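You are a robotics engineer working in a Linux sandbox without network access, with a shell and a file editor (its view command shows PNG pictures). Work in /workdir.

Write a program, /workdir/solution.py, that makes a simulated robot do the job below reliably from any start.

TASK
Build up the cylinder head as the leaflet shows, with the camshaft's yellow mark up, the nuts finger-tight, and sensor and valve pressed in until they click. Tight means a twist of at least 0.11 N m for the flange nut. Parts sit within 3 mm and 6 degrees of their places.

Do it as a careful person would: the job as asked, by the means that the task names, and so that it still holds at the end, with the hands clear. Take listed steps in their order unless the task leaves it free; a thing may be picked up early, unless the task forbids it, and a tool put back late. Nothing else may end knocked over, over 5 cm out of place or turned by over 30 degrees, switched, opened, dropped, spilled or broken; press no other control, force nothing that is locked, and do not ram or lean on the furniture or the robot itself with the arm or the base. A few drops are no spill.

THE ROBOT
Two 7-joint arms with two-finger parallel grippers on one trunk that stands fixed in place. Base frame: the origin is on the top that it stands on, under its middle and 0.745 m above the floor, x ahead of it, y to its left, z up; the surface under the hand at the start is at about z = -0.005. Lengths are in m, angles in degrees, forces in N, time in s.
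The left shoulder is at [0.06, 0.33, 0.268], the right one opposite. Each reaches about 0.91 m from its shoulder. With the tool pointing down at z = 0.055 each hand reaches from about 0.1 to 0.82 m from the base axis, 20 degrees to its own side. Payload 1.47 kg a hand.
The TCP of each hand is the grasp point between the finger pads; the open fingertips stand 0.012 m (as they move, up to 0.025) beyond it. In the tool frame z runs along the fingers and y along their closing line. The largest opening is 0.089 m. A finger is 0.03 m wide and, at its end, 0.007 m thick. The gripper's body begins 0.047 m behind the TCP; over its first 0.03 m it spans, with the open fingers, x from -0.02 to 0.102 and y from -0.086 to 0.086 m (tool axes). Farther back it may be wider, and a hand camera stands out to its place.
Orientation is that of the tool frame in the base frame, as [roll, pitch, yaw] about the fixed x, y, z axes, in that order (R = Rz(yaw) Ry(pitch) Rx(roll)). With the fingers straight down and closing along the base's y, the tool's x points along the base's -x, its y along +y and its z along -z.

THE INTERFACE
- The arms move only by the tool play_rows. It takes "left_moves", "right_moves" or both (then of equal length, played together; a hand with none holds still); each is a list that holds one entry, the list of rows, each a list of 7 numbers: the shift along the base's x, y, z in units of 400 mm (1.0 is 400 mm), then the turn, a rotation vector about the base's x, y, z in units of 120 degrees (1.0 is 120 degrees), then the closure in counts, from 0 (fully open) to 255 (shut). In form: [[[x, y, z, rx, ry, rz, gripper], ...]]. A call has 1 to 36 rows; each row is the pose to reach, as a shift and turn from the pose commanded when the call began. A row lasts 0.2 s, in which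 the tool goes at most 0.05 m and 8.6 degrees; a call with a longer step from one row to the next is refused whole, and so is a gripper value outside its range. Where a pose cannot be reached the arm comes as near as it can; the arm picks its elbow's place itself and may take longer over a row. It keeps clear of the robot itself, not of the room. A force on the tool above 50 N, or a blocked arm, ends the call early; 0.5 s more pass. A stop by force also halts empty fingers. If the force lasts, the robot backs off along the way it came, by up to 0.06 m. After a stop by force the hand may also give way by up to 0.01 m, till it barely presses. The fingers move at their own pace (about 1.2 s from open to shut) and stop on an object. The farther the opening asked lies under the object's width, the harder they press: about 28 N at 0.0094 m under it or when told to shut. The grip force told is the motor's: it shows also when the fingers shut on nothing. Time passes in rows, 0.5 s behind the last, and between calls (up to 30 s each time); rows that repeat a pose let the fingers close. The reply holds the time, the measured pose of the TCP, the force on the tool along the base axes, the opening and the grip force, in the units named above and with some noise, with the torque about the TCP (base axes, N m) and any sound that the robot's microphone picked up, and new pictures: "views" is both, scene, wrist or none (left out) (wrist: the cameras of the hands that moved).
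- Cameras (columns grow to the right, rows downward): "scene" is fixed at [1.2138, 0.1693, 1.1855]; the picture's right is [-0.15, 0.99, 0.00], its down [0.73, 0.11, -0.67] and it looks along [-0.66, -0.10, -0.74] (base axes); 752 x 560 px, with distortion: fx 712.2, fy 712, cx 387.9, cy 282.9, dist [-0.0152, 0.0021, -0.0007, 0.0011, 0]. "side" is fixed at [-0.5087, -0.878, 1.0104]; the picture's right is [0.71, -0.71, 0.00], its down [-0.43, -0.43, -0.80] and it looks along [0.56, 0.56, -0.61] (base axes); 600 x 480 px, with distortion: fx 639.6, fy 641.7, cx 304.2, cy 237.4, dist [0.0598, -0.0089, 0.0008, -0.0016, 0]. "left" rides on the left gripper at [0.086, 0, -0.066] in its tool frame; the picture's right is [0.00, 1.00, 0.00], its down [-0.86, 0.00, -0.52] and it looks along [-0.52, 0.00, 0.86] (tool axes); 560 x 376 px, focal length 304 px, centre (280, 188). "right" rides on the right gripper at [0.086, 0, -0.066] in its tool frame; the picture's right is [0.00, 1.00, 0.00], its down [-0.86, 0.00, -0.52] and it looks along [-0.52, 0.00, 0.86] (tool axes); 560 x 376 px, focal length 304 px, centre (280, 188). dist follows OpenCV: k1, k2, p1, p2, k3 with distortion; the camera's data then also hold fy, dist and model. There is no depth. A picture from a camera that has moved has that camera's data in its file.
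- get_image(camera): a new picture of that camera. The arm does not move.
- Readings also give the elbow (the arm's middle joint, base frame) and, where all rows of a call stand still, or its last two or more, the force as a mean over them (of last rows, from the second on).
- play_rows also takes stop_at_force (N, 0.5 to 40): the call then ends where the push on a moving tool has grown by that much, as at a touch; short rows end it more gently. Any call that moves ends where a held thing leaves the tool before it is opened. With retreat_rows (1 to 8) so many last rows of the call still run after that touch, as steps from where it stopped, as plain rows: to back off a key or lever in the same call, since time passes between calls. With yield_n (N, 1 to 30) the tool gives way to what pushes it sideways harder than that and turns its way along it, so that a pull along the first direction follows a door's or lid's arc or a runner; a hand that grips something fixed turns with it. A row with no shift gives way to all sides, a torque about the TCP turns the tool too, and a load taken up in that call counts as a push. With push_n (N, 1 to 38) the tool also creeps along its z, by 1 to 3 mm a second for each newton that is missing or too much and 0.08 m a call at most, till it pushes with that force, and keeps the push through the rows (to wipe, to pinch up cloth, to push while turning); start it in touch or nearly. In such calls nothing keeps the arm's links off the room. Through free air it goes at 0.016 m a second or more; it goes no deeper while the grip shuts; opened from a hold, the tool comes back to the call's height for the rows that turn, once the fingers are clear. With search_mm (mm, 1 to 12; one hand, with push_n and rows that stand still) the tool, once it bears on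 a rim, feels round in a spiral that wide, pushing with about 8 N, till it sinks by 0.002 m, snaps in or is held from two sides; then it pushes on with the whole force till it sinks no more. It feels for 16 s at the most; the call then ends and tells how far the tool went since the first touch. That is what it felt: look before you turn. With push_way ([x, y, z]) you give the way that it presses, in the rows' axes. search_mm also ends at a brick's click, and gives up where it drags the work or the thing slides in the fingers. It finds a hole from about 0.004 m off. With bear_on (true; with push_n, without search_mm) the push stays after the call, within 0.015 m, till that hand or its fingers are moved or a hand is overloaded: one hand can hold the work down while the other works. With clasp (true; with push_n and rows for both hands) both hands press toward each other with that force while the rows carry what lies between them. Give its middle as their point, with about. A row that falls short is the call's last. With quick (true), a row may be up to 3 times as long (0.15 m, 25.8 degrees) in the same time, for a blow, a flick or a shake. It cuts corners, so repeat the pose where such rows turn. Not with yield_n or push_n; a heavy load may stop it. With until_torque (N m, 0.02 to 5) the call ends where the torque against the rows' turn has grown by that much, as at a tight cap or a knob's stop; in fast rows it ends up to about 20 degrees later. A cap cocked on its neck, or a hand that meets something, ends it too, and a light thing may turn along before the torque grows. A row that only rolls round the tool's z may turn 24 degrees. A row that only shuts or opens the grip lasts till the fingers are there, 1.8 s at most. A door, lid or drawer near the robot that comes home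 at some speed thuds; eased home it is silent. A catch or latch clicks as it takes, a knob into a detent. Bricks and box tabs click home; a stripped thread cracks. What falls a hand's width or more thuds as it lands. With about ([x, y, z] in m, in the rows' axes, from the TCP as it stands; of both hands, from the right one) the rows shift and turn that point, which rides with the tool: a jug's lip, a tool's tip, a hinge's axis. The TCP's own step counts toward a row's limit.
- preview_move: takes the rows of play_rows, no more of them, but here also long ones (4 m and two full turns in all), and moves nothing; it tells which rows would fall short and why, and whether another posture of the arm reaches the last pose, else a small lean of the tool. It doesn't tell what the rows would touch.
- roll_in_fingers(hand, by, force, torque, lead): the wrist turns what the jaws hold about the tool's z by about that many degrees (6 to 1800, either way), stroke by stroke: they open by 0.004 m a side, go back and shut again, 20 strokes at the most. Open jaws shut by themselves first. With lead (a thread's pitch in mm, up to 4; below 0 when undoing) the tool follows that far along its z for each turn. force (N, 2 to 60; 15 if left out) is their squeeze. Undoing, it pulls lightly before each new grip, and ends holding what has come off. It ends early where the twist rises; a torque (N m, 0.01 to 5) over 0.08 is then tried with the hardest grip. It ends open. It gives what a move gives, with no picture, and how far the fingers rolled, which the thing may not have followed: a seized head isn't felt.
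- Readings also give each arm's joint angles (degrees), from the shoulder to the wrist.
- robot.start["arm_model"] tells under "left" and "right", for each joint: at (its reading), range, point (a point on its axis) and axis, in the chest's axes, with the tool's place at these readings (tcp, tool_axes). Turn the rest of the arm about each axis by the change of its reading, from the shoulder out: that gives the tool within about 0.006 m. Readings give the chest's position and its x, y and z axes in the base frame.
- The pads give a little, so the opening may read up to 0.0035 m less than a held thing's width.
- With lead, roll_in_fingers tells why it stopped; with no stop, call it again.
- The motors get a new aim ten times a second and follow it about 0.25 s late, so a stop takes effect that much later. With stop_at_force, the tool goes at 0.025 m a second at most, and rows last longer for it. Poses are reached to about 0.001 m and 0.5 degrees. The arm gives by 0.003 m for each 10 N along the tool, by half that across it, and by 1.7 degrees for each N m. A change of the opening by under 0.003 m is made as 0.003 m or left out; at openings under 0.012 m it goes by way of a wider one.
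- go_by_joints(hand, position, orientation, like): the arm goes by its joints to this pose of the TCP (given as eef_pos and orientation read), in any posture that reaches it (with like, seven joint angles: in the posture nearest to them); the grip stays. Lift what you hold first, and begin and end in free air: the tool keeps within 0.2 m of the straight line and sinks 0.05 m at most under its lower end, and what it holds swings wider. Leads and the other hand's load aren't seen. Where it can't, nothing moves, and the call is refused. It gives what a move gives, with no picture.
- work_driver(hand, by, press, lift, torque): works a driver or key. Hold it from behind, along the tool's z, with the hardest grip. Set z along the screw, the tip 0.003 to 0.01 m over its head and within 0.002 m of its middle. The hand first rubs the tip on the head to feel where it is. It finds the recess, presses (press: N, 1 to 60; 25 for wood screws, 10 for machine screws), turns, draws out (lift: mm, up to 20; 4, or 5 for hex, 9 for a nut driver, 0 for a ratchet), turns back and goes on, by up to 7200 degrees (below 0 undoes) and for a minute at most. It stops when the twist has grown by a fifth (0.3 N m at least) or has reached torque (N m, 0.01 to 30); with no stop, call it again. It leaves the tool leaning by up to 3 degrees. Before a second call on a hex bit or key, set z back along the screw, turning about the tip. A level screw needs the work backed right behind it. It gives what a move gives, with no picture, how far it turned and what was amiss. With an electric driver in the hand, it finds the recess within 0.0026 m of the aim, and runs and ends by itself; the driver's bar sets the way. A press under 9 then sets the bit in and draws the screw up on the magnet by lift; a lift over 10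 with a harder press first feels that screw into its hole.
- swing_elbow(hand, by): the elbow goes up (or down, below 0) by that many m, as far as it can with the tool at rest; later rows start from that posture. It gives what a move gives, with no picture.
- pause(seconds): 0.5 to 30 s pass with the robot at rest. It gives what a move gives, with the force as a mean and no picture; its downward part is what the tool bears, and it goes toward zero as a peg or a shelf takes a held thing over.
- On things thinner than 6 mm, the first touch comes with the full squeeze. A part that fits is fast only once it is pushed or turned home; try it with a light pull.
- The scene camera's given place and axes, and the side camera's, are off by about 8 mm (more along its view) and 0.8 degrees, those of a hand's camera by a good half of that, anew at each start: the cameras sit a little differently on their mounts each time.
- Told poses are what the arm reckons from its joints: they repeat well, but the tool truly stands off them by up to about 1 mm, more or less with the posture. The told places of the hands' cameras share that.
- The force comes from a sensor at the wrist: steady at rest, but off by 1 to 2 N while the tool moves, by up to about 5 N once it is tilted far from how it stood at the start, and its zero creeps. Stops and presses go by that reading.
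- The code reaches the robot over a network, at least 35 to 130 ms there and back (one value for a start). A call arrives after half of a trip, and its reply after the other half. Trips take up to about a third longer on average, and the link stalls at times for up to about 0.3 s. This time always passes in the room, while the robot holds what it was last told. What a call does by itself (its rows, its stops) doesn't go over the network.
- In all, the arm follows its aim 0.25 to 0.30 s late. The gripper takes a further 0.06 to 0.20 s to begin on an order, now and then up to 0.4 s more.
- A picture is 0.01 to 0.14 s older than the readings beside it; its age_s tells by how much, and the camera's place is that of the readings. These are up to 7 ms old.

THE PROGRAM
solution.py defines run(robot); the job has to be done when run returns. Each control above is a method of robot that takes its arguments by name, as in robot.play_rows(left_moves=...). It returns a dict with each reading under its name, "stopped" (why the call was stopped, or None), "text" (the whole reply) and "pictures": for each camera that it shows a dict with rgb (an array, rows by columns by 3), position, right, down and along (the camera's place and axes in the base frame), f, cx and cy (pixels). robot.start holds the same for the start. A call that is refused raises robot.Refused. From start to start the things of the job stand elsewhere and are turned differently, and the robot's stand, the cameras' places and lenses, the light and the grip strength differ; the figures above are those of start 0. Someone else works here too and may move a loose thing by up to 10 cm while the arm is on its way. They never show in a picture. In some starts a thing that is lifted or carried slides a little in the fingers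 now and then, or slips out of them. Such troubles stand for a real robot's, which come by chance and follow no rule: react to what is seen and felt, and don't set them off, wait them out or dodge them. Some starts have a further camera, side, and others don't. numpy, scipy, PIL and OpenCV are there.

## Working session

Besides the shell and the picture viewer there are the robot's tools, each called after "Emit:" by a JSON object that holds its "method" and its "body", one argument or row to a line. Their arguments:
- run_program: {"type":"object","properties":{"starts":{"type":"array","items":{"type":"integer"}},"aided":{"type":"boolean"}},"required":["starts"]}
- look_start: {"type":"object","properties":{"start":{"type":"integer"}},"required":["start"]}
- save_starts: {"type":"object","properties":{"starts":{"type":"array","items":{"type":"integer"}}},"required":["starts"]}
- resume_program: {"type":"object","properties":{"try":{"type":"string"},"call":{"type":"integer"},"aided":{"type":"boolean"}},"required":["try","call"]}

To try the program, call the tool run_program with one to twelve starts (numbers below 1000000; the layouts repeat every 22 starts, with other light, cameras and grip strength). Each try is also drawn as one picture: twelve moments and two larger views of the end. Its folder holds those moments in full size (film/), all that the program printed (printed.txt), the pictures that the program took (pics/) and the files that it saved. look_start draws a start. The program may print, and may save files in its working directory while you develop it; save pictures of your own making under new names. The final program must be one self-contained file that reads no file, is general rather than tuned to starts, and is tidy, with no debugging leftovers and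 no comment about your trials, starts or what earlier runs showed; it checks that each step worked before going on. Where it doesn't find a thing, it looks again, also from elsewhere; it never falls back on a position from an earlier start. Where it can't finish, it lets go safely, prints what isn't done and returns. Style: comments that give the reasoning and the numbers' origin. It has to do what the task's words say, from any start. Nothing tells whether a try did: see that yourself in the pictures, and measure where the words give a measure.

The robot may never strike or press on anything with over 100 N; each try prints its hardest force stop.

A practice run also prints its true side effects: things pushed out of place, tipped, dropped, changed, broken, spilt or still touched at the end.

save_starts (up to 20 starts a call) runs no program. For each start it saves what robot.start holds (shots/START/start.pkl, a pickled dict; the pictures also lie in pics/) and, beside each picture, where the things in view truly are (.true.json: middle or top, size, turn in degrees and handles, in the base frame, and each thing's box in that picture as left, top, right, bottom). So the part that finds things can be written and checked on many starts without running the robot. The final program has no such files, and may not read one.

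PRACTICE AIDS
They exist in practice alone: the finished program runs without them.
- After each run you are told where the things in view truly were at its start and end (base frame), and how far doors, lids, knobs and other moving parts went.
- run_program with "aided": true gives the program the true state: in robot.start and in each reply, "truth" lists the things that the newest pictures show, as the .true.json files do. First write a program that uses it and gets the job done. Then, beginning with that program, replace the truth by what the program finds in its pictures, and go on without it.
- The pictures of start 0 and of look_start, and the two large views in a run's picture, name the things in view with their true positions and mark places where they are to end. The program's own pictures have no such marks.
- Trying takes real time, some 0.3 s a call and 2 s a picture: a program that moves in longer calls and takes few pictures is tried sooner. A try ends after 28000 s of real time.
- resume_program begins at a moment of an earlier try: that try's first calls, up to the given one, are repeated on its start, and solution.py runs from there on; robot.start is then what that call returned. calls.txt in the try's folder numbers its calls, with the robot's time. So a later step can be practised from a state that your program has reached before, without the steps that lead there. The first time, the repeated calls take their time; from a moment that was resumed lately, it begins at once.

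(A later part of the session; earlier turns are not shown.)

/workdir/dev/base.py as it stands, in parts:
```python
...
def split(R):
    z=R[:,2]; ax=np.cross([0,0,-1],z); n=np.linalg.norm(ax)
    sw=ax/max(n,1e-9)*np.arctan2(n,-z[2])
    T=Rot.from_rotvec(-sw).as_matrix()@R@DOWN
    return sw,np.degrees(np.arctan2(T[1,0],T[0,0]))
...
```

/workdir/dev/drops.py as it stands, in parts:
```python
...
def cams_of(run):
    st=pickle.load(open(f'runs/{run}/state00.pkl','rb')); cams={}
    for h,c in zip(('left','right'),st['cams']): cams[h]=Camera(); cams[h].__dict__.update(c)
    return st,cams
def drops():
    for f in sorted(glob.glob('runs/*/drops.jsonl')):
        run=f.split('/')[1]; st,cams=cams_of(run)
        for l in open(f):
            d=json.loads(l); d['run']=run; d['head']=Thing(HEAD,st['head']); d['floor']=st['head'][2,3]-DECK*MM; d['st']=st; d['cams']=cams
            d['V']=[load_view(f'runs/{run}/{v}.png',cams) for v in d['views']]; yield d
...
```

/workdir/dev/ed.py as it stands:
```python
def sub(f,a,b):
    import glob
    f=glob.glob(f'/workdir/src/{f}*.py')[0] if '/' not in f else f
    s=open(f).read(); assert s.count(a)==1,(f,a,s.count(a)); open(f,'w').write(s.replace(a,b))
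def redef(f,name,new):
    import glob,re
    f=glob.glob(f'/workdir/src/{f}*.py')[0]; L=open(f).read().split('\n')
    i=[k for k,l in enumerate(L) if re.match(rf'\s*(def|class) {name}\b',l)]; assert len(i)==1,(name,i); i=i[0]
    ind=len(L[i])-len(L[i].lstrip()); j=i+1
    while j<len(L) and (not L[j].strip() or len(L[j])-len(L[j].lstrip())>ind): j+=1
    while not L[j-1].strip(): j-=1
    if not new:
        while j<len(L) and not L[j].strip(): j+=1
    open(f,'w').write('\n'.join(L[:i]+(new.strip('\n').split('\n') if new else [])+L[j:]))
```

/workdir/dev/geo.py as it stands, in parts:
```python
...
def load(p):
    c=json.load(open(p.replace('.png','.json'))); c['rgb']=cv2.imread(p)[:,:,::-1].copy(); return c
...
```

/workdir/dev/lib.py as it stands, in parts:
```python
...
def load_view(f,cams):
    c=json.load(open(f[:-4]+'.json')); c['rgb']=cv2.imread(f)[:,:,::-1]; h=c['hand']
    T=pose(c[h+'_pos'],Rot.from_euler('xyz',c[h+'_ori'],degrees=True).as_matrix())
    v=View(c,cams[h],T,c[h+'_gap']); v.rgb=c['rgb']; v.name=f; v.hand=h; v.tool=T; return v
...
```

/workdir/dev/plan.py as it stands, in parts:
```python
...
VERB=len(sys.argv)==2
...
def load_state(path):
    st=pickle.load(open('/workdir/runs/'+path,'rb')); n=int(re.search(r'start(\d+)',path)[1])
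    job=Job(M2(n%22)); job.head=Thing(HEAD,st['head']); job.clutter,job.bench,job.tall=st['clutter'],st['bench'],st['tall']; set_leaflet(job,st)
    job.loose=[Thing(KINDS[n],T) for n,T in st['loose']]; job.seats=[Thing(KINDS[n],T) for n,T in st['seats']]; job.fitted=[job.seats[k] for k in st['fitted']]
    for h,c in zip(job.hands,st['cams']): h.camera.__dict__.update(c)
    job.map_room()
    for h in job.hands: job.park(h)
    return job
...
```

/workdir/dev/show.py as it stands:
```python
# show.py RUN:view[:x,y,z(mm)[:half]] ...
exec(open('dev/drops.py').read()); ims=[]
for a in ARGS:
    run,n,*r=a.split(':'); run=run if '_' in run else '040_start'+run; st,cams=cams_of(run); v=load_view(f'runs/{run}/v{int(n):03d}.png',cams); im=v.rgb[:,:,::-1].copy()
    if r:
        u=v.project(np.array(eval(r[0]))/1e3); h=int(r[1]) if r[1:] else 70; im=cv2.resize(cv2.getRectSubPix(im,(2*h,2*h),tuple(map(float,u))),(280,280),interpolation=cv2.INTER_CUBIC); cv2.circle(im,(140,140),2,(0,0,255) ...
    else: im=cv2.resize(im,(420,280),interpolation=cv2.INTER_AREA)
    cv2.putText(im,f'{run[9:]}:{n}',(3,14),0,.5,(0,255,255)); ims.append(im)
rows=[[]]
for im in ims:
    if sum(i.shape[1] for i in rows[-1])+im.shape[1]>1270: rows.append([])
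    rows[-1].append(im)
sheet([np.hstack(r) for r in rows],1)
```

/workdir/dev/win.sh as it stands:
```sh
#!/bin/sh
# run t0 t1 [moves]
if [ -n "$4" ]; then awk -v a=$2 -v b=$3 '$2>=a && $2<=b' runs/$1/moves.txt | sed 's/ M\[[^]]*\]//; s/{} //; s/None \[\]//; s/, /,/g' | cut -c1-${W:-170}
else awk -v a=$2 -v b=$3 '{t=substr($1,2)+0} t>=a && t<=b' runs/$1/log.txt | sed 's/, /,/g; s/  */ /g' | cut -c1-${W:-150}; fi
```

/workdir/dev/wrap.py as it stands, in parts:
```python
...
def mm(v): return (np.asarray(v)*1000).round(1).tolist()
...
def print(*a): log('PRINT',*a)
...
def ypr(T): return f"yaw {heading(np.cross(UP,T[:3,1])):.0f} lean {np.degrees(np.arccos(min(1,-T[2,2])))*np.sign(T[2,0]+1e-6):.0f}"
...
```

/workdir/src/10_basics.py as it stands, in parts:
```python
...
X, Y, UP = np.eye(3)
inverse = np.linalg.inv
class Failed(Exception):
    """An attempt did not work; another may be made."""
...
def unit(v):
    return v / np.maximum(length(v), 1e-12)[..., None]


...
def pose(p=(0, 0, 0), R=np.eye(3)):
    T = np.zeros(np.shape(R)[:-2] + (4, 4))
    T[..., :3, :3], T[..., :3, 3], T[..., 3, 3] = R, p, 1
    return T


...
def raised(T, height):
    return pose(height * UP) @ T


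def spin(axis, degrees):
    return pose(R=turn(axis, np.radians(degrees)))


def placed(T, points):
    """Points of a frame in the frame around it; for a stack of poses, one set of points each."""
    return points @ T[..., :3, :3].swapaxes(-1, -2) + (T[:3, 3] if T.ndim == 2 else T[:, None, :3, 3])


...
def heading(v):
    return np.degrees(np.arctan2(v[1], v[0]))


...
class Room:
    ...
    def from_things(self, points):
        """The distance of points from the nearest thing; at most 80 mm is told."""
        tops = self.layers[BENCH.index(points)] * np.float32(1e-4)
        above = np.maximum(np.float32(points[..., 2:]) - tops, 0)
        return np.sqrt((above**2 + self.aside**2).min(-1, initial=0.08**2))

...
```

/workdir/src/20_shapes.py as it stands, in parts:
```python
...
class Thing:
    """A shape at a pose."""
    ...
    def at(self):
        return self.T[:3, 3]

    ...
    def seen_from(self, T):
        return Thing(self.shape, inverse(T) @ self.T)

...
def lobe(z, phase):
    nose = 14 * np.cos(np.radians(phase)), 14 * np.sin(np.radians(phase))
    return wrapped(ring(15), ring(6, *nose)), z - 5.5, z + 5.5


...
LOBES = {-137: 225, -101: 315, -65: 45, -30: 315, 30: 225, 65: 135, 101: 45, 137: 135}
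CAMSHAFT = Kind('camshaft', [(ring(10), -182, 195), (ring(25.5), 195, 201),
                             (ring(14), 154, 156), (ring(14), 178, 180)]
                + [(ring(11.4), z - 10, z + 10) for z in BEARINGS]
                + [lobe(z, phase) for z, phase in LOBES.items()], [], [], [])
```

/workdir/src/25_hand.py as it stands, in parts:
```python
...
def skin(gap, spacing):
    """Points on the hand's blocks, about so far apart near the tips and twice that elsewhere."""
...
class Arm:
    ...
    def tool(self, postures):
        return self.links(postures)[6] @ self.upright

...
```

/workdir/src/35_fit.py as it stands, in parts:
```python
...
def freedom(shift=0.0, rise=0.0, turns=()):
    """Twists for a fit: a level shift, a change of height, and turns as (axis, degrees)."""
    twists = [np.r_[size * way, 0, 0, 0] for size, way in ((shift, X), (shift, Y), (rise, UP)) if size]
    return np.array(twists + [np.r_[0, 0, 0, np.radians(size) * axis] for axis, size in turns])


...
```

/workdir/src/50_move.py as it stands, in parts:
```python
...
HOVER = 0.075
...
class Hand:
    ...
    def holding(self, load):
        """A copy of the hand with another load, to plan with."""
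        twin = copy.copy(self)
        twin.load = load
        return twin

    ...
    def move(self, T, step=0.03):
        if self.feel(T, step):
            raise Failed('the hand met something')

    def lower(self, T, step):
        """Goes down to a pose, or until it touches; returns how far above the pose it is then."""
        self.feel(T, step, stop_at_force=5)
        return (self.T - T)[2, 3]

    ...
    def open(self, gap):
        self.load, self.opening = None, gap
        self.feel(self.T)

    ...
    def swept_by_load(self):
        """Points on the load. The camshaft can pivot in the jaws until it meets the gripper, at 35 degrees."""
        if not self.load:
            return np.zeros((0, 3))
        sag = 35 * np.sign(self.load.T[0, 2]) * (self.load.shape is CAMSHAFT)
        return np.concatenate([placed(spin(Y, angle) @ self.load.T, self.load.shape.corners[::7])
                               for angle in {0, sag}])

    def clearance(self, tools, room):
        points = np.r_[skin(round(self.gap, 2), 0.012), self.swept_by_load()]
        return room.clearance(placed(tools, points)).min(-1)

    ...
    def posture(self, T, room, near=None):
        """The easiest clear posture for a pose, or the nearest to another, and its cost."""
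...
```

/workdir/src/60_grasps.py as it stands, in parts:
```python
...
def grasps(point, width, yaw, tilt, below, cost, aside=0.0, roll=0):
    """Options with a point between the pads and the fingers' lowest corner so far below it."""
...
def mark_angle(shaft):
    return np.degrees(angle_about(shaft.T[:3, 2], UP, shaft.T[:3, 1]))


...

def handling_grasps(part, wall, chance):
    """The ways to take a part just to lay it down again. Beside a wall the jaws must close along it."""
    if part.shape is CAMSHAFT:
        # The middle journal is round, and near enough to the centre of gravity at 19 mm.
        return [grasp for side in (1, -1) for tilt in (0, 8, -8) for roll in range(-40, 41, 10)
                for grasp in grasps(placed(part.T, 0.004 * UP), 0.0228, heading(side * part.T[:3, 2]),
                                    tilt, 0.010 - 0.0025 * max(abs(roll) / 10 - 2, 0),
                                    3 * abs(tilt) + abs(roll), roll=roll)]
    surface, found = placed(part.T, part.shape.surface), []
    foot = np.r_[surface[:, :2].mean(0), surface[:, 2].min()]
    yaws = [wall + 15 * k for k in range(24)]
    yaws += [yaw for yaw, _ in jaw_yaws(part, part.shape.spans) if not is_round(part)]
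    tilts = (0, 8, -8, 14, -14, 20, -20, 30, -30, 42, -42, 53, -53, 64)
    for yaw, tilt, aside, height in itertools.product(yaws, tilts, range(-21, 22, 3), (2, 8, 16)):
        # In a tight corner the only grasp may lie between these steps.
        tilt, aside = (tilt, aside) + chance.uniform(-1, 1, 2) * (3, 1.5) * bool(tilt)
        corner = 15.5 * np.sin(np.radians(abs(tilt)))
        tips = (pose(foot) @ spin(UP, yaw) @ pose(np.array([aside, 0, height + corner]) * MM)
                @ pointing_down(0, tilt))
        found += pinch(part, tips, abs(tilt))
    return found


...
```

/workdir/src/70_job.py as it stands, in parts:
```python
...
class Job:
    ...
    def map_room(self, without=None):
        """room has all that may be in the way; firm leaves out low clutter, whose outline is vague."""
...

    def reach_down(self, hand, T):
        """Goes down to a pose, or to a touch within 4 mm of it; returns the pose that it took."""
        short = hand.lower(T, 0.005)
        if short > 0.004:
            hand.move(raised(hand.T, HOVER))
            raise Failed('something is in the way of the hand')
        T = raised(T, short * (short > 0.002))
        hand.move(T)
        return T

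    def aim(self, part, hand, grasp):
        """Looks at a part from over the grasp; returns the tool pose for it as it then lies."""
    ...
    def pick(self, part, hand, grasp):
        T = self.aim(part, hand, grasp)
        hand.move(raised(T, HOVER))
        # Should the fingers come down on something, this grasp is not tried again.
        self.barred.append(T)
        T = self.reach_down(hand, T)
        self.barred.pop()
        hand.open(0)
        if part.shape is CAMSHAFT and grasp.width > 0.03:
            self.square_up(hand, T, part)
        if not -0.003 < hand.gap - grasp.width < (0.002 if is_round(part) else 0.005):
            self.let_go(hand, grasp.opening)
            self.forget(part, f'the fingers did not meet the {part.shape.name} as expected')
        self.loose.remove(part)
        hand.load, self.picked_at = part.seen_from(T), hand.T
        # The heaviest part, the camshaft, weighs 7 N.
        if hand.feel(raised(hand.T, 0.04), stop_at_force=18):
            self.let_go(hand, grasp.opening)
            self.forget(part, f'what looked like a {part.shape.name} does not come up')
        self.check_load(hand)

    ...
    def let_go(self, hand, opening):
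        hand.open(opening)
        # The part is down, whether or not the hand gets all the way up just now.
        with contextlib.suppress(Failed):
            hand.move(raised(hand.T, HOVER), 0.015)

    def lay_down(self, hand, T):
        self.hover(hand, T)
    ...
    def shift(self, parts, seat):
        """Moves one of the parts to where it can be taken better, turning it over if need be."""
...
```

```bash
cd /workdir && sed -n 95,168p src/20_shapes.py; sed -n 1,159p src/25_hand.py
```

```text
# The head's frame: origin in the middle of its deck, x away from the robot, y along the camshaft.
DECK = 98.5
BOLT_HOLES = np.array([(x, y, 0) for x in (-42, 42) for y in (-145, -45, 45, 145)])
INLET_BORES, EXHAUST_BORES = (-101, -65, 65, 101), (-137, -30, 30, 137)
BEARINGS = (0, 167, -167)
STUDS = [(x, y) for y in BEARINGS for x in (-24, 24)]
SENSOR_BOSS, VALVE_BOSS = (-44, 83), (-44, -83)
PEDESTALS = [(box(33, 9, 0, y), 0, 42) for y in BEARINGS]
HEAD_BULK = Shape([(box(68, 184), -DECK, 0)] + PEDESTALS)
# The casting stands clear of the bench on two bolted rails.
HEAD = Shape(
    [(box(69, 184), -75, 0)] + PEDESTALS + [(ring(3.9, x, y, 12), 42, 78) for x, y in STUDS]
    + [(box(87, 18, 0, y), -DECK, 5 - DECK) for y in (-127, 127)]
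    + [(ring(6, x, y, 6), -DECK, 11 - DECK) for x in (-78, 78) for y in (-127, 127)]
    + [(ring(18, 0, y), 0, 14) for y in INLET_BORES]
    + [(ring(16.2, 0, y), 0, 14) for y in EXHAUST_BORES]
    + [(ring(13.5, *VALVE_BOSS), 0, 18), (ring(10.5, *SENSOR_BOSS), 0, 18)],
    [circle(radius, 0, x, y) for x, y, _ in BOLT_HOLES for radius in (5.2, 10)])

# The robot's feet are the arms' flanges and the camera post's base and bracket. With the arms'
# columns and the flat plates under them, they make its stand.
FOOT_PRISMS = [(ring(63, 60, 330), -8, 12), (ring(63, 60, -330), -8, 12),
               (ring(55), -10, 60), (box(90, 27, -15), 60, 105)]
FEET = Thing(Shape(FOOT_PRISMS), pose())
STAND = Thing(Shape(FOOT_PRISMS + [(outline + (60, y), -8, top) for y in (330, -330)
                                   for outline, top in ((box(87, 80), -2), (ring(46), 240))]), pose())


class Kind(Shape):
    """A kind of part. Its frame has z up, as it is fitted, and the origin on its axis.

    rests: the ways it can lie, the usual one first; each a turn about x, the origin's height
           and perhaps a roll about its own axis.
    spans: the directions along which the jaws can close on it, each with its width.
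    """

    def __init__(self, name, prisms, marks, rests, spans, brass=False):
        super().__init__(prisms, marks)
        self.name, self.brass = name, brass
        self.rests = [pose(height * MM * UP) @ spin(X, tip) @ spin(UP, sum(roll))
                      for tip, height, *roll in rests]
        self.spans = [(direction, width * MM) for direction, width in spans]
        self.surface = np.concatenate([
            level(dotted(a, b), z) for outline, low, high in self.prisms
            for a, b in itertools.pairwise(closed(outline)) for z, in [*dotted([low], [high]), [high]]])


def around(width, angles):
    return [(turn(UP, np.radians(angle)) @ X, width) for angle in angles]


def tappet(name, radius):
    """A bucket with chamfered ends and a shallow recess below."""
    return Kind(name, [(ring(radius), -12.3, 12.3)], [circle(radius - 0.7, z) for z in (-13, 13)],
                [(0, 13), (90, radius), (180, 13)], around(2 * radius, range(0, 180, 15)) + [(UP, 26)])


def plug(name, spigot, body, half, brass):
    """A spigot with a green sealing ring, a body, and a black connector on top."""
    return Kind(name, [(ring(spigot), -half - 16.7, -half), (ring(body), -half, half - 1.2),
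                       (ring(7.7), half, half + 12.4)],
                [circle(spigot - 1.2, -half - 18), circle(spigot, -half - 6), circle(spigot, -half - 4),
                 circle(body - 1.2, half)], [(90, body), (180, half + 12.4), (0, half + 18)],
                [(X, 2 * body), (UP, 2 * half + 30.4)], brass)


def cap_marks():
    """The stud holes, the arch on either side, and the lines across the underside beside it."""
    arch = ring(11.5)[:13]
    return ([circle(4.6, z, x) for x in (-24, 24) for z in (-13, 13)]
            + [np.insert(arch, 1, y, 1) - 13 * UP for y in (-9, 9)]
            + [np.array([(x, -9, -13), (x, 9, -13)]) for x in (-19, -11.5, 11.5, 19)])


# ---------------------------------------------------------------------------- the robot's body

FULL_GAP = 0.0887
CAMERA_AT, CAMERA_LOOKS = np.array([0.086, 0, -0.066]), np.array([-0.52, 0, 0.86])


def looking_at(target, distance, yaw, tilt):
    """The tool pose that has a target in the middle of its picture; tilt 31 looks straight down."""
    return pose(target) @ pointing_down(yaw, tilt) @ pose(-CAMERA_AT - distance * CAMERA_LOOKS)


def fingertip(gap):
    """How far the fingertips stand beyond the TCP: each finger swings on a 55 mm link."""
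    return np.sqrt(0.055**2 - (gap / 2 - 0.009)**2) - 0.030


def jaws(gap):
    """Both fingers with their linkage, in the tool's frame."""
    inner, tip = gap / 2 / MM, fingertip(gap) / MM
    # Half the width, then from and to beyond the pad's face, then from and to behind the tip.
    blocks = ((15.5, 0, 7, 0, 9), (15.5, 0, 13, 9, 39), (10, 2, 22, 39, 50), (10, 0, 33, 50, 66),
              (8, 0, 41, 66, 76), (8, 0, 46, 76, 100))
    return Shape([(box(half, (far - near) / 2, 0, side * (inner + (far + near) / 2)),
                   tip - back, tip - front)
                  for half, near, far, front, back in blocks for side in (1, -1)])


# The gripper's body in two steps, the box on its back, the camera, its strut, and the flange.
PALM = Shape([(box(21, 45), -77, -47), (box(37, 50), -150, -77), (box(13, 18, -43), -120, -82),
              (box(15, 15, 95), -100, -64), (box(29, 15, 66), -130, -85), (box(40, 40), -180, -150)])


@functools.lru_cache(None)
def skin(gap, spacing):
    """Points on the hand's blocks, about so far apart near the tips and twice that elsewhere."""
    points = []
    for block in jaws(gap).clouds + PALM.clouds:
        low, high = block.min(0), block.max(0)
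        counts = np.ceil((high - low) / spacing / (1 if high[2] > 0 else 2)).astype(int)
        steps = np.indices(counts + 1).reshape(3, -1).T
        points.append(low + (high - low) * steps[(steps % counts == 0).any(1)] / counts)
    return np.concatenate(points)


def beads(capsules):
    """Capsules (from, to, radius) in mm, as the centres and radii of balls 30 mm apart, in m."""
    balls = np.concatenate([np.linspace((*a, radius), (*b, radius), 2 + int(math.dist(a, b) / 30))
                            for a, b, radius in capsules]) * MM
    return balls[:, :3], balls[:, 3]


def distance_to(points, centres, radii):
    """From each point to the nearest of some balls; points and centres may both be stacks."""
    squares = (dot(points, points)[..., None] + dot(centres, centres)[..., None, :]
               - 2 * points @ centres.swapaxes(-1, -2))
    return (np.sqrt(abs(squares)) - radii).min(-1)


# The arms' columns, which the controller takes to be longer in x, and the camera post between them.
TRUNK = beads([((x, y, 0), (x, y, 268), 46) for x in (53, 67) for y in (330, -330)]
              + [((0, 0, 100), (-200, 0, 900), 26)])


class Arm:
    """An arm's kinematics, from the joint axes that the robot reports. Postures are in degrees."""

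    # For each link, capsules round the right arm as it points straight up, from its shoulder.
    LINKS = (
        [((0, 0, 0), (0, 20, 0), 50)],
        [((0, 68, 0), (0, 68, 90), 46), ((0, 68, 90), (0, 0, 150), 42)],
        [((0, 0, 150), (0, 0, 230), 45), ((0, 0, 230), (52, 0, 293), 45)],
        [((52, -65, 293), (-10, -65, 345), 44), ((-10, -65, 345), (-25, 0, 410), 40)],
        [((-25, 0, 410), (-25, 0, 490), 42), ((-25, 0, 490), (-25, -60, 560), 26),
         ((-25, -60, 560), (-25, -55, 636), 32)],
        [((-25, -20, 636), (-101, 0, 636), 42), ((-101, 0, 636), (-101, 0, 720), 42)])
    # The same for the hand, in the tool's frame: body, knuckles, camera, fingers and their tips.
    HAND = (((0, 0, -95), (0, 0, -160), 45), ((0, -45, -45), (0, 45, -45), 25),
            ((30, 0, -110), (92, 0, -82), 22), ((0, -24, -5), (0, 24, -5), 25),
            *(((x, -16, 23), (x, 16, 23), 0) for x in (-14, 14)))

    def __init__(self, start, side):
        model = start['arm_model'][side]
        chest = frame(start['chest position'], start['chest axes'])
        self.range = np.array(model['range'])
        self.axis, self.point = unit(model['axis'] @ chest[:3, :3].T), placed(chest, model['point'])
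        # All is referred to the posture in which every joint reads zero.
        links = self.links(-np.array(model['at']))
        self.axis = apply(links[:, :3, :3], self.axis)
        self.point = apply(links[:, :3, :3], self.point) + links[:, :3, 3]
        self.upright = links[6] @ chest @ frame(model['tcp'], model['tool_axes'])
        self.shoulder, self.outward = self.point[1], np.sign(self.point[1, 1])
        centres, radii = zip(*map(beads, self.LINKS))
        self.centres = [self.shoulder + c * [1, -self.outward, 1] for c in centres]
        self.centres.append(placed(self.upright, beads(self.HAND)[0]))
        self.radii = np.concatenate([*radii, beads(self.HAND)[1]])
        self.link = np.repeat(range(7), [len(c) for c in self.centres])

    def links(self, postures):
        """How each link has moved from the zero posture, for one posture or a stack."""
        moved = [np.eye(4)]
        for axis, point, angles in zip(self.axis, self.point, np.radians(postures).T):
            R = turn(axis, angles)
            moved.append(moved[-1] @ pose(point - R @ point, R))
        return np.array(moved[1:])

    def tool(self, postures):
        return self.links(postures)[6] @ self.upright

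    def balls(self, postures):
        return np.concatenate(list(map(placed, self.links(postures), self.centres)), -2)

    def sweep(self, a, b):
        """How far any part from the elbow on moves between two postures."""
        return length(self.balls(a) - self.balls(b))[self.link > 1].max()

    def postures(self, T):
        """Postures that reach a tool pose: for each angle of the last joint, in closed form."""
        a, shoulder, elbow, wrist = self.axis, *self.point[1::2]
        last = T @ inverse(self.upright)
        q7 = np.radians(np.arange(-170, 171))
        R6 = last[:3, :3] @ turn(a[6], -q7)
        reach = placed(last, self.point[6]) + R6 @ (wrist - self.point[6]) - shoulder
        # The distance from shoulder to wrist sets the elbow.
        upper, fore = length(elbow - shoulder), length(wrist - elbow)
        bend = (upper**2 + fore**2 - dot(reach, reach)) / (2 * upper * fore)
        q4 = angle_about(a[3], wrist - elbow, shoulder - elbow) - np.arccos(bend.clip(-1, 1))
        q4 = (q4 + np.pi / 2) % (2 * np.pi) - np.pi / 2
        R4 = turn(a[3], q4)
        bent, aim = unit(elbow - shoulder + R4 @ (wrist - elbow)), unit(reach)
        normal = unit(np.cross(bent, aim))
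        aimed = turn(normal, angle_about(normal, bent, aim))
        # The arm then swivels about that line until the fifth and sixth axes are square.
        a5, a6 = apply(aimed, R4 @ a[4]), R6 @ a[5]
        fixed = dot(aim, a5) * dot(aim, a6)
        c, s = dot(a5, a6) - fixed, dot(np.cross(aim, a5), a6)
        square = -fixed / np.maximum(np.hypot(c, s), 1e-9)
        found = []
        for branch, side in itertools.product((1, -1), repeat=2):
            R3 = turn(aim, np.arctan2(s, c) + branch * np.arccos(square.clip(-1, 1))) @ aimed
            R56, a2 = (R3 @ R4).swapaxes(1, 2) @ R6, side * unit(np.cross(a[0], R3 @ a[2]))
            found.append(np.c_[
                angle_about(a[0], a[1], a2), angle_about(a2, a[2], R3 @ a[2]),
                -angle_about(a[2], a[1], apply(R3.swapaxes(1, 2), a2)), q4,
                angle_about(a[4], a[5], R56 @ a[5]), -angle_about(a[5], a[4], a[4] @ R56), q7,
            ][(abs(bend) < 1) & (abs(square) < 1)])
        q = np.degrees(np.concatenate(found))
        # Postures with the wrist turned over are left out: the controller does not always find them.
        return q[((q > self.range[:, 0] + 6) & (q < self.range[:, 1] - 6)).all(1)
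                 & (abs(q[:, 4]) < 100) & (q[:, 5] > 0)]

    def strain(self, postures, T):
        """How awkward postures are. Best is the arm facing its work, with the elbow up, the wrist
        bent the usual way and all joints far from their stops."""
        q1, q2, q3, q4, q5, q6, q7 = postures.T
        facing = -self.outward * heading(T[:3, 3] - self.shoulder)
        return (0.3 * (abs(q1 - facing) + abs(q3) + abs(q5)) + 2 * abs(q3 * np.sin(np.radians(q2)))
                + 3 * np.maximum([20 - q6, 35 - q4, q4 - 165, abs(q7) - 150], 0).sum(0))
```

```bash
cd /workdir && timeout 100 python dev/show.py 042_start1:48 042_start12:38 042_start39:73 042_start4:56 042_start10:66 042_start10:78; grep -n "^\[32[2-9]" runs/042_start1/moves.txt | cut -c1-250 | head; grep "^\[328" runs/042_start1/log.txt | cut -c1-400
```

```text
[328 c149]    play_rows {'stop_at_force': 5} z 45.1 F [-0.2, -0.1, -0.3] stopped in row 13 (right hand): the force on the tool changed by as mu
```

View /workdir/v/m.png

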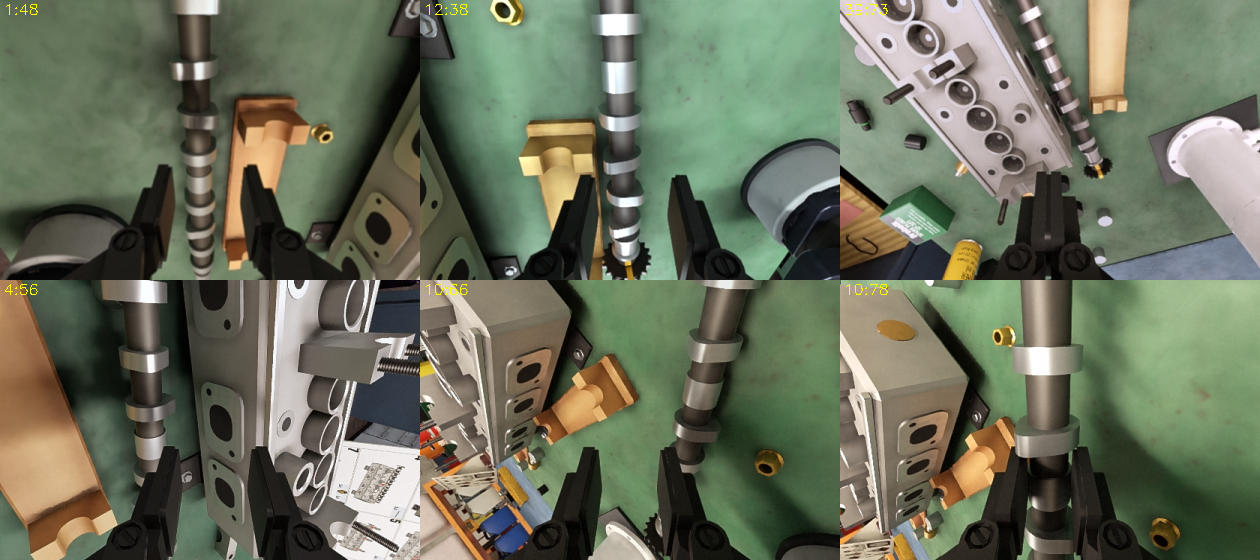

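```bash
cd /workdir && grep -A1 "camshaft slipped\|camshaft has shifted" runs/0[0-3]*/log.txt runs/04[01]*/log.txt | grep -v '^--' | cut -c6-140 | head -20; echo; grep -l "brought camshaft\|install camshaft" runs/0[0-3]*/log.txt runs/04[01]*/log.txt | wc -l; grep -h -A1 "slipped" runs/03[4-9]*/log.txt runs/04[01]*/log.txt | grep search | sed 's/.*, //; s/]//' | sort -n | tr '\n' ' '; cat > /tmp/t44.py <<'EOF'
exec(open('dev/drops.py').read())
fit=lambda *a,**k:(1,100); recognise=lambda *a,**k:1; VERB=True
def nosurvey(): raise Failed('survey')
for a in ARGS:
    job=load_state(a); job.portraits=lambda:[]; job.inspect=lambda p:True; job.survey=nosurvey
    job.loose=[p for p in job.loose if p.shape not in TAPPETS]; job.fitted=job.seats[:8]
    c=[p for p in job.loose if p.shape is CAMSHAFT][0]; print(a,c.at.round(3),round(mark_angle(c)),'head',job.head.at.round(3)); t=time.process_time()
    try: job.shift([c],job.seats[8])
    except Failed as e: print('FAILED',e)
    print('cpu',round(time.process_time()-t),flush=True)
EOF
ls runs/042_start{1,37,39,4,12}/state*; export OMP_NUM_THREADS=1;  (timeout 250 python /tmp/t44.py 042_start1/state00.pkl 042_start37/state00.pkl > /tmp/a.txt 2>&1 &); timeout 250 python /tmp/t44.py $(cd runs; ls 042_start39/state*|tail -1) $(cd runs; ls 042_start4/state*|tail -1); sleep 10; cat /tmp/a.txt
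```

```text
025_start10/log.txt:[621 c414] FAILED the camshaft slipped out of the fingers
025_start10/log.txt-[621 c414] search [401.9, 165.8, 210.7]
025_start5/log.txt:[611 c413] FAILED the camshaft slipped out of the fingers
025_start5/log.txt-[611 c413] search [379.5, 56.9, 215.5]
029_start14/log.txt:[927 c468] PRINT Setback: the camshaft slipped out of the fingers.
029_start14/log.txt-[927 c468] search [153.2, 28.2, 189.7]
029_start19/log.txt:[929 c492] PRINT Setback: the camshaft has shifted in the fingers.
029_start19/log.txt-[929 c492] install camshaft [373.4, -111.5, 136.6]
029_start19/log.txt:[954 c510] PRINT Setback: the camshaft has shifted in the fingers.
029_start19/log.txt-[954 c510] install camshaft [373.4, -111.5, 136.6]
034_start18/log.txt:[735 c436] PRINT Setback: the camshaft has shifted in the fingers.
034_start18/log.txt-[735 c436] install camshaft [400.3, 21.9, 133.3]
034_start18/log.txt:[793 c471] PRINT Setback: the camshaft has shifted in the fingers.
034_start18/log.txt-[793 c471] install camshaft [400.3, 21.9, 133.3]
037_start22/log.txt:[1071 c585] PRINT Setback: the camshaft has shifted in the fingers.
037_start22/log.txt-[1071 c585] install camshaft [307.8, -3.3, 135.2]
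037_start26/log.txt:[997 c542] PRINT Setback: the camshaft has shifted in the fingers.
037_start26/log.txt-[997 c542] install camshaft [387.3, 85.3, 137.9]
037_start33/log.txt:[1820 c1016] PRINT Setback: the camshaft slipped out of the fingers.
037_start33/log.txt-[1820 c1016] PRINT GAVE UP camshaft

46
28.7 29.2 29.5 29.9 31.3 43.9 44.6 44.8 45.4 46.3 46.4 46.4 46.7 46.8 46.8 47.1 48.9 49.0 49.2 49.9 49.9 50.1 50.6 51.5 52.8 53.7 60.2 64.3 80.2 85.3 95.9 106.4 122.4 132.2 148.4 151.3 158.9 161.9 164.0 190.0 194.8 205.3 205.4 210.1 224.3 228.9 244.7 247.5 253.2 runs/042_start1/state00.pkl
runs/042_start1/state01.pkl
runs/042_start1/state02.pkl
runs/042_start12/state00.pkl
runs/042_start12/state01.pkl
runs/042_start12/state02.pkl
runs/042_start37/state00.pkl
runs/042_start37/state01.pkl
runs/042_start37/state02.pkl
runs/042_start39/state00.pkl
runs/042_start39/state01.pkl
runs/042_start39/state02.pkl
runs/042_start4/state00.pkl
runs/042_start4/state01.pkl
runs/042_start4/state02.pkl
042_start39/state02.pkl [0.231 0.072 0.015] -8 head [0.322 0.005 0.097]
FAILED no camshaft can be gripped
cpu 0
042_start4/state02.pkl [0.27  0.032 0.028] -71 head [0.387 0.086 0.096]
  pick camshaft [0.27  0.032 0.028] right yaw 84 lean 40 open+ 12 crowd 36
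  LAY camshaft [0.58  0.195 0.035] yaw -85 lean -30
cpu 3
042_start1/state00.pkl [0.139 0.084 0.01 ] -6 head [0.373 0.067 0.091]
  pick camshaft [0.139 0.084 0.01 ] right yaw 85 lean 10 open+ 7 crowd 89
  LAY camshaft [0.547 0.164 0.027] yaw 90 lean 10
cpu 4
```

```bash
cd /workdir && sh dev/win.sh 042_start12 465 520 | cut -c1-200; timeout 100 python dev/show.py 042_start12:75 042_start12:76 042_start7:67 042_start10:88 042_start11:51 042_start11:53
```

```text
[465 c205] pick camshaft [120.5,-226.3,14.6] left yaw 105 lean -8 w 22.8 open 34.8
[472 c210] recognise camshaft v075 tilt 88 true share 0.66 moved [0.2,-0.8,0.1] 2.1 deg mark -95.1
[484 c218] fit camshaft ['v076'] share 0.19 px 8019 moved [0.5,2.5,0.8] 2.3 deg
[484 c218] PRINT Setback: the camshaft has shifted in the fingers.
[484 c218] install camshaft [387.7,-25.4,135.4]
[484 c218] lay_down [396.3,399.5,32.4] yaw 0 lean -8
[514 c223] OTHER POSTURE [18.0,15.0,28.0,97.0,-9.0,71.0,-77.0] [-0.0,-22.0,0.0,135.0,0.0,67.0,0.0]
[514 c223] go_by_joints {} z 244.6 F [-1.0,-1.5,-7.2] stopped (left hand): the force on the tool passed its limit at 62 N (t
[514 c223] PRINT Setback: the arm did not get where it was sent.
[514 c223] install camshaft [387.7,-25.4,135.4]
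[514 c223] lay_down [396.3,399.5,32.4] yaw 0 lean -8
[516 c224] OTHER POSTURE [16.0,12.0,27.0,103.0,-4.0,68.0,-74.0] [-2.0,-14.0,-8.0,141.0,-6.0,60.0,-6.0]
[516 c224] go_by_joints {} z 229.5 F [-0.8,-0.9,-6.9] stopped (left hand): the force on the tool passed its limit at 60 N (t
[516 c224] PRINT Setback: the arm did not get where it was sent.
[516 c224] PRINT camshaft False
[516 c224] lay_down [396.3,399.5,32.4] yaw 0 lean -8
```

View /workdir/v/m.png

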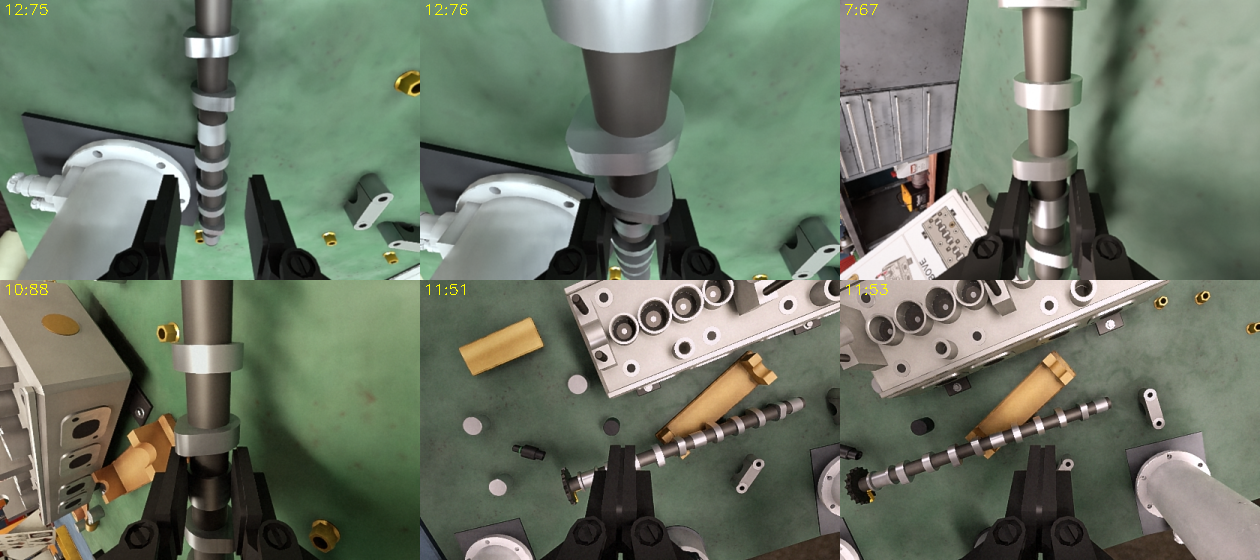

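```bash
cd /workdir && cat /tmp/a.txt | tail -4; cat > /tmp/t45.py <<'EOF'
exec(open('dev/drops.py').read())
job=load_state('042_start12/state00.pkl'); d=json.load(open('runs/042_start12/v076.json')); L=np.array(d['load'][1]); h=job.hands[0]
print('load',L.round(2)[:3]); job.loose=[p for p in job.loose if p.shape is not CAMSHAFT]; h.load=Thing(CAMSHAFT,L); job.map_room()
for q in ([18.0,15.0,28.0,97.0,-9.0,71.0,-77.0],[16.0,12.0,27.0,103.0,-4.0,68.0,-74.0]):
    T=h.arm.tool(np.array(q)); print(T[:3,3].round(3),ypr(T),'head',job.head.at.round(3))
    for a in (-60,-45,-35,-20,0,20,35,45,60):
        P=placed(T@spin(Y,a)@L,CAMSHAFT.corners); print('  ',a,'clear',round(job.room.clearance(P).min()*1e3),'sprocket',placed(T@spin(Y,a)@L,.198*UP).round(3))
st,cams=cams_of('042_start12'); v=load_view('runs/042_start12/v076.png',cams)
for run,n in (('12',76),('7',67),('10',88),('10',78)):
    st,cams=cams_of('042_start'+run); v=load_view(f'runs/042_start{run}/v{n:03d}.png',cams); L=np.array(json.load(open(f'runs/042_start{run}/v{n:03d}.json'))['load'][1])
    R=[]
    for a in range(-24,25,4):
      for r in (-40,-20,0,20,40):
        p=Thing(CAMSHAFT,v.tool@pose(L[:3,3])@spin(Y,a)@pose(-L[:3,3])@L@spin(UP,r)); s,px=fit(p,[v],freedom(.004,.004,[(v.tool[:3,1],3),(p.T[:3,2],10)])); R.append((round(s,2),a,r,round(px),((inverse(v.tool)@p.T-L)[:3,3]*1e3).round(1)))
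    print(run,n,'sprocket side',np.sign(L[0,2]),sorted(R,key=lambda r:-r[0])[:2])
job=load_state('042_start39/state02.pkl'); c=[p for p in job.loose if p.shape is CAMSHAFT][0]; job.map_room(without=c)
print('in head',placed(inverse(job.head.T),c.at).round(3),placed(inverse(job.head.T)@c.T,.198*UP).round(3))
for g in handling_grasps(c,0,job.chance):
    if g.opening<.03 and g.cost in (20,30,40):
        sh=skin(round(g.opening,3),.004); P=placed(g.T,sh); f=job.firm.from_things(P)
        print(ypr(g.T),g.T[:3,2].round(2),round(f.min()*1e3,1),(sh[f.argmin()]*1e3).round(),P[f.argmin()].round(3),round((P[:,2].min()-job.floor)*1e3,1),[round(min(hh.holding(c.seen_from(g.T)).posture(g.T,job.room)[1],999)) for hh in job.hands])
EOF
export OMP_NUM_THREADS=1; timeout 250 python /tmp/t45.py
```

```text
042_start37/state00.pkl [ 0.137 -0.077  0.016] 1 head [ 0.358 -0.066  0.094]
  pick camshaft [ 0.137 -0.077  0.016] left yaw -76 lean 31 open+ 12 crowd 2
  LAY camshaft [0.318 0.274 0.033] yaw 60 lean 31
cpu 10
load [[ 0.17  0.02  0.99 -0.  ]
 [ 0.13 -0.99  0.   -0.  ]
 [ 0.98  0.12 -0.17  0.02]]
[ 0.46  -0.031  0.245] yaw -125 lean 2 head [ 0.388 -0.025  0.094]
   -60 clear 0 sprocket [ 0.398 -0.115  0.084]
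   -45 clear 0 sprocket [ 0.376 -0.146  0.117]
   -35 clear 7 sprocket [ 0.365 -0.163  0.144]
   -20 clear 6 sprocket [ 0.354 -0.18   0.189]
   0 clear 52 sprocket [ 0.35  -0.187  0.255]
   20 clear 49 sprocket [ 0.359 -0.175  0.32 ]
   35 clear 40 sprocket [ 0.375 -0.155  0.363]
   45 clear 31 sprocket [ 0.388 -0.136  0.388]
   60 clear 10 sprocket [ 0.412 -0.103  0.416]
[ 0.45  -0.013  0.23 ] yaw -118 lean -2 head [ 0.388 -0.025  0.094]
   -60 clear 0 sprocket [ 0.392 -0.11   0.075]
   -45 clear 0 sprocket [ 0.376 -0.143  0.109]
   -35 clear 5 sprocket [ 0.368 -0.16   0.137]
   -20 clear 10 sprocket [ 0.361 -0.177  0.183]
   0 clear 34 sprocket [ 0.361 -0.182  0.25 ]
   20 clear 38 sprocket [ 0.371 -0.167  0.314]
   35 clear 16 sprocket [ 0.386 -0.143  0.356]
   45 clear 4 sprocket [ 0.398 -0.122  0.379]
   60 clear 0 sprocket [ 0.419 -0.085  0.405]
12 76 sprocket side 1.0 [(np.float64(0.58), 12, -40, 4988, array([-0.4, -0.9,  2.5])), (np.float64(0.57), 12, -20, 5003, array([-0.1, -1. ,  2.9]))]
7 67 sprocket side -1.0 [(np.float64(0.37), 8, 0, 1313, array([-0.3, -1.8,  1.2])), (np.float64(0.35), 4, -20, 1253, array([-0.5, -2.4,  0.4]))]
10 88 sprocket side -1.0 [(np.float64(0.44), 16, 0, 8167, array([ 4. ,  0.3, -1.9])), (np.float64(0.42), 16, -20, 8293, array([ 4.9,  0.3, -2.1]))]
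10 78 sprocket side -1.0 [(np.float64(0.48), 16, -40, 8720, array([ 0.4,  0.4, -6.1])), (np.float64(0.41), 12, -20, 4315, array([ 4.5,  0.1, -3.3]))]
in head [-0.092  0.065 -0.082] [-0.086  0.263 -0.075]
yaw 87 lean 10 [ 0.17 -0.01 -0.98] 0.0 [-16.  22.  22.] [0.253 0.059 0.012] 3.4 [77, 8]
yaw 87 lean 0 [ 0. -0. -1.] 0.0 [ 4. 22. 16.] [0.253 0.079 0.014] 7.1 [37, 35]
yaw 87 lean 10 [-0.17  0.01 -0.98] 0.0 [16. 22. 16.] [0.253 0.091 0.011] 3.4 [999, 999]
yaw -93 lean 10 [-0.17  0.01 -0.98] 0.0 [-16. -22.  16.] [0.253 0.091 0.011] 3.4 [999, 999]
yaw -93 lean 0 [-0.  0. -1.] 0.0 [-16. -22.  16.] [0.254 0.091 0.014] 7.1 [37, 65]
yaw -93 lean 10 [ 0.17 -0.01 -0.98] 0.0 [-16. -22.  16.] [0.253 0.091 0.018] 3.4 [23, 84]
```

```bash
cd /workdir && cat > /tmp/e8.py <<'EOF'
exec(open('dev/ed.py').read())
sub('50',"""        sag = 35 * np.sign(self.load.T[0, 2]) * (self.load.shape is CAMSHAFT)
""","""        sag = -35 * np.sign(placed(self.load.T, BALANCE)[0]) * (self.load.shape is CAMSHAFT)
""")
sub('20',"""                + [lobe(z, phase) for z, phase in LOBES.items()], [], [], [])
""","""                + [lobe(z, phase) for z, phase in LOBES.items()], [], [], [])
# The sprocket draws the camshaft's centre of gravity off its middle.
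BALANCE = 0.019 * UP
""")
sub('60',"""        # The middle journal is round, and near enough to the centre of gravity at 19 mm.
        return [grasp for side in (1, -1) for tilt in (0, 8, -8) for roll in range(-40, 41, 10)
                for grasp in grasps(placed(part.T, 0.004 * UP), 0.0228, heading(side * part.T[:3, 2]),
                                    tilt, 0.010 - 0.0025 * max(abs(roll) / 10 - 2, 0),
                                    3 * abs(tilt) + abs(roll), roll=roll)]
""","""        return journal_grasps(part)
""")
sub('60',"""def handling_grasps(""",'''def journal_grasps(shaft):
    """The middle journal is round, and near enough to the camshaft's centre of gravity."""
    found = []
    for side, tilt, roll in itertools.product((1, -1), (0, 8, -8), range(-40, 41, 5)):
        # The farther the hand rolls, the sooner its lower finger meets the bench.
        below = np.interp(abs(roll), (20, 40), (0.010, 0.005))
        if not tilt or below > 0.009:
            found += grasps(placed(shaft.T, 0.004 * UP), 0.0228, heading(side * shaft.T[:3, 2]),
                            tilt, below, 8 * abs(tilt) + abs(roll), roll=roll)
    return found


def handling_grasps(''')
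sub('25',"""def fingertip(gap):""",'''def drawn_out(T):
    """The tool 25 mm up along its pads, so that rolled fingers pass what lies between them."""
    return pose(0.025 * unit(UP - T[2, 1] * T[:3, 1])) @ T


def fingertip(gap):''')
redef('70','reach_down','''
    def reach_down(self, hand, T):
        """Goes down to a pose, or to a touch within 4 mm of it; returns the pose that it took."""
        short = hand.lower(T, 0.005)
        if short > 0.004:
            hand.withdraw()
            raise Failed('something is in the way of the hand')
        T = raised(T, short * (short > 0.002))
        hand.move(T)
        return T
''')
sub('70',"""        hand.move(raised(T, HOVER))
        # Should the fingers come down on something, this grasp is not tried again.
        self.barred.append(T)
""","""        hand.move(raised(drawn_out(T), 0.05))
        # Should the fingers come down on something, this grasp is not tried again.
        self.barred.append(T)
        hand.lower(drawn_out(T), 0.005)
""")
sub('70',"""            hand.move(raised(hand.T, HOVER), 0.015)

    def lay_down""","""            hand.withdraw()

    def lay_down""")
sub('50',"""    def lower(self, T, step):""",'''    def withdraw(self):
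        outside = drawn_out(self.T)
        self.move(outside, 0.015)
        self.move(raised(outside, 0.05))

    def lower(self, T, step):''')
EOF
python /tmp/e8.py; sed -i 's/g.cost in (20,30,40)/g.cost in (50,55,60,65,70) and g.T[0,2]>0/' /tmp/t45.py; python - <<'EOF'
s=open('/tmp/t45.py').read().split('\n'); i=[k for k,l in enumerate(s) if '042_start39' in l][0]
open('/tmp/t46.py','w').write('\n'.join(s[:1]+s[i:]))
EOF
export OMP_NUM_THREADS=1; timeout 100 python /tmp/t46.py;  timeout 100 python dev/show.py 042_start37:42 042_start37:55 042_start37:49; grep "^\[260" runs/042_start37/log.txt; grep -n "260\.\|259\.\|261\." runs/042_start37/calls.txt | cut -c1-400 | head -5; grep "pick bearing\|PRINT" runs/0[234]*_start{15,37,59}/log.txt | grep "151\|150\|come up" | cut -c6-130 | head
```

```text
in head [-0.092  0.065 -0.082] [-0.086  0.263 -0.075]
yaw 87 lean 40 [ 0.64 -0.03 -0.77] 2.0 [ 8. 22. 25.] [0.251 0.083 0.026] -1.0 [31, 24]
yaw 87 lean 35 [ 0.57 -0.03 -0.82] 0.0 [16. 22. 25.] [0.253 0.091 0.023] -0.7 [35, 24]
yaw 87 lean 30 [ 0.5  -0.02 -0.87] 0.0 [-12.  22.  25.] [0.253 0.063 0.02 ] -0.5 [30, 20]
yaw 87 lean 25 [ 0.42 -0.02 -0.91] 0.0 [-16.  22.  25.] [0.254 0.059 0.017] -0.2 [28, 18]
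yaw 87 lean 20 [ 0.34 -0.02 -0.94] 0.0 [-16.  22.  22.] [0.253 0.059 0.016] 0.1 [43, 15]
yaw -93 lean 20 [ 0.34 -0.02 -0.94] 0.0 [-16. -22.  19.] [0.254 0.091 0.019] 0.1 [27, 35]
yaw -93 lean 25 [ 0.42 -0.02 -0.91] 0.0 [-16. -22.  22.] [0.254 0.09  0.02 ] -0.2 [29, 18]
yaw -93 lean 30 [ 0.5  -0.02 -0.87] 0.0 [-16. -22.  25.] [0.254 0.09  0.02 ] -0.5 [30, 20]
yaw -93 lean 35 [ 0.57 -0.03 -0.82] 0.0 [-16. -22.  25.] [0.253 0.091 0.023] -0.7 [36, 24]
yaw -93 lean 40 [ 0.64 -0.03 -0.77] 2.0 [-16. -22.  25.] [0.252 0.091 0.026] -1.0 [32, 24]
[260 c118]    play_rows {'stop_at_force': 18} z 42.8 F [0.2, -0.4, -0.5] stopped in row 6 (right hand): the force on the tool changed by as muc
118:118 259.9 s play_rows
119:119 261.1 s play_rows
120:120 261.2 s preview_move
037_start37/log.txt:[1501 c799] pick bearing cap [151.3, -383.7, 8.6] right yaw -33 lean -33 w 18.0 open 30.0
037_start37/log.txt:[1519 c811] PRINT Setback: the arm cannot go straight there.
037_start37/log.txt:[1522 c815] pick bearing cap [150.0, -384.0, 9.0] right yaw -33 lean -41 w 18.0 open 30.0
037_start37/log.txt:[1526 c817] pick bearing cap [150.0, -384.0, 9.0] right yaw -33 lean -42 w 18.0 open 30.0
037_start37/log.txt:[1529 c819] pick bearing cap [150.0, -384.0, 9.0] right yaw -33 lean -42 w 18.0 open 25.0
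042_start37/log.txt:[224 c102] pick bearing cap [151.0, -383.6, 9.0] right yaw -33 lean -40 w 18.0 open 30.0
042_start37/log.txt:[263 c121] PRINT Setback: what looked like a bearing cap does not come up.
042_start37/log.txt:[340 c160] pick bearing cap [150.1, -381.5, 9.0] right yaw -34 lean -40 w 18.0 open 30.0
042_start37/log.txt:[377 c175] PRINT Setback: what looked like a bearing cap does not come up.
040_start59/log.txt:[1739 c811] pick bearing cap [151.8, -383.6, 9.2] right yaw -33 lean -39 w 18.0 open 30.0grep: runs/0[234]*_start15/log.txt: No such file or directory
```

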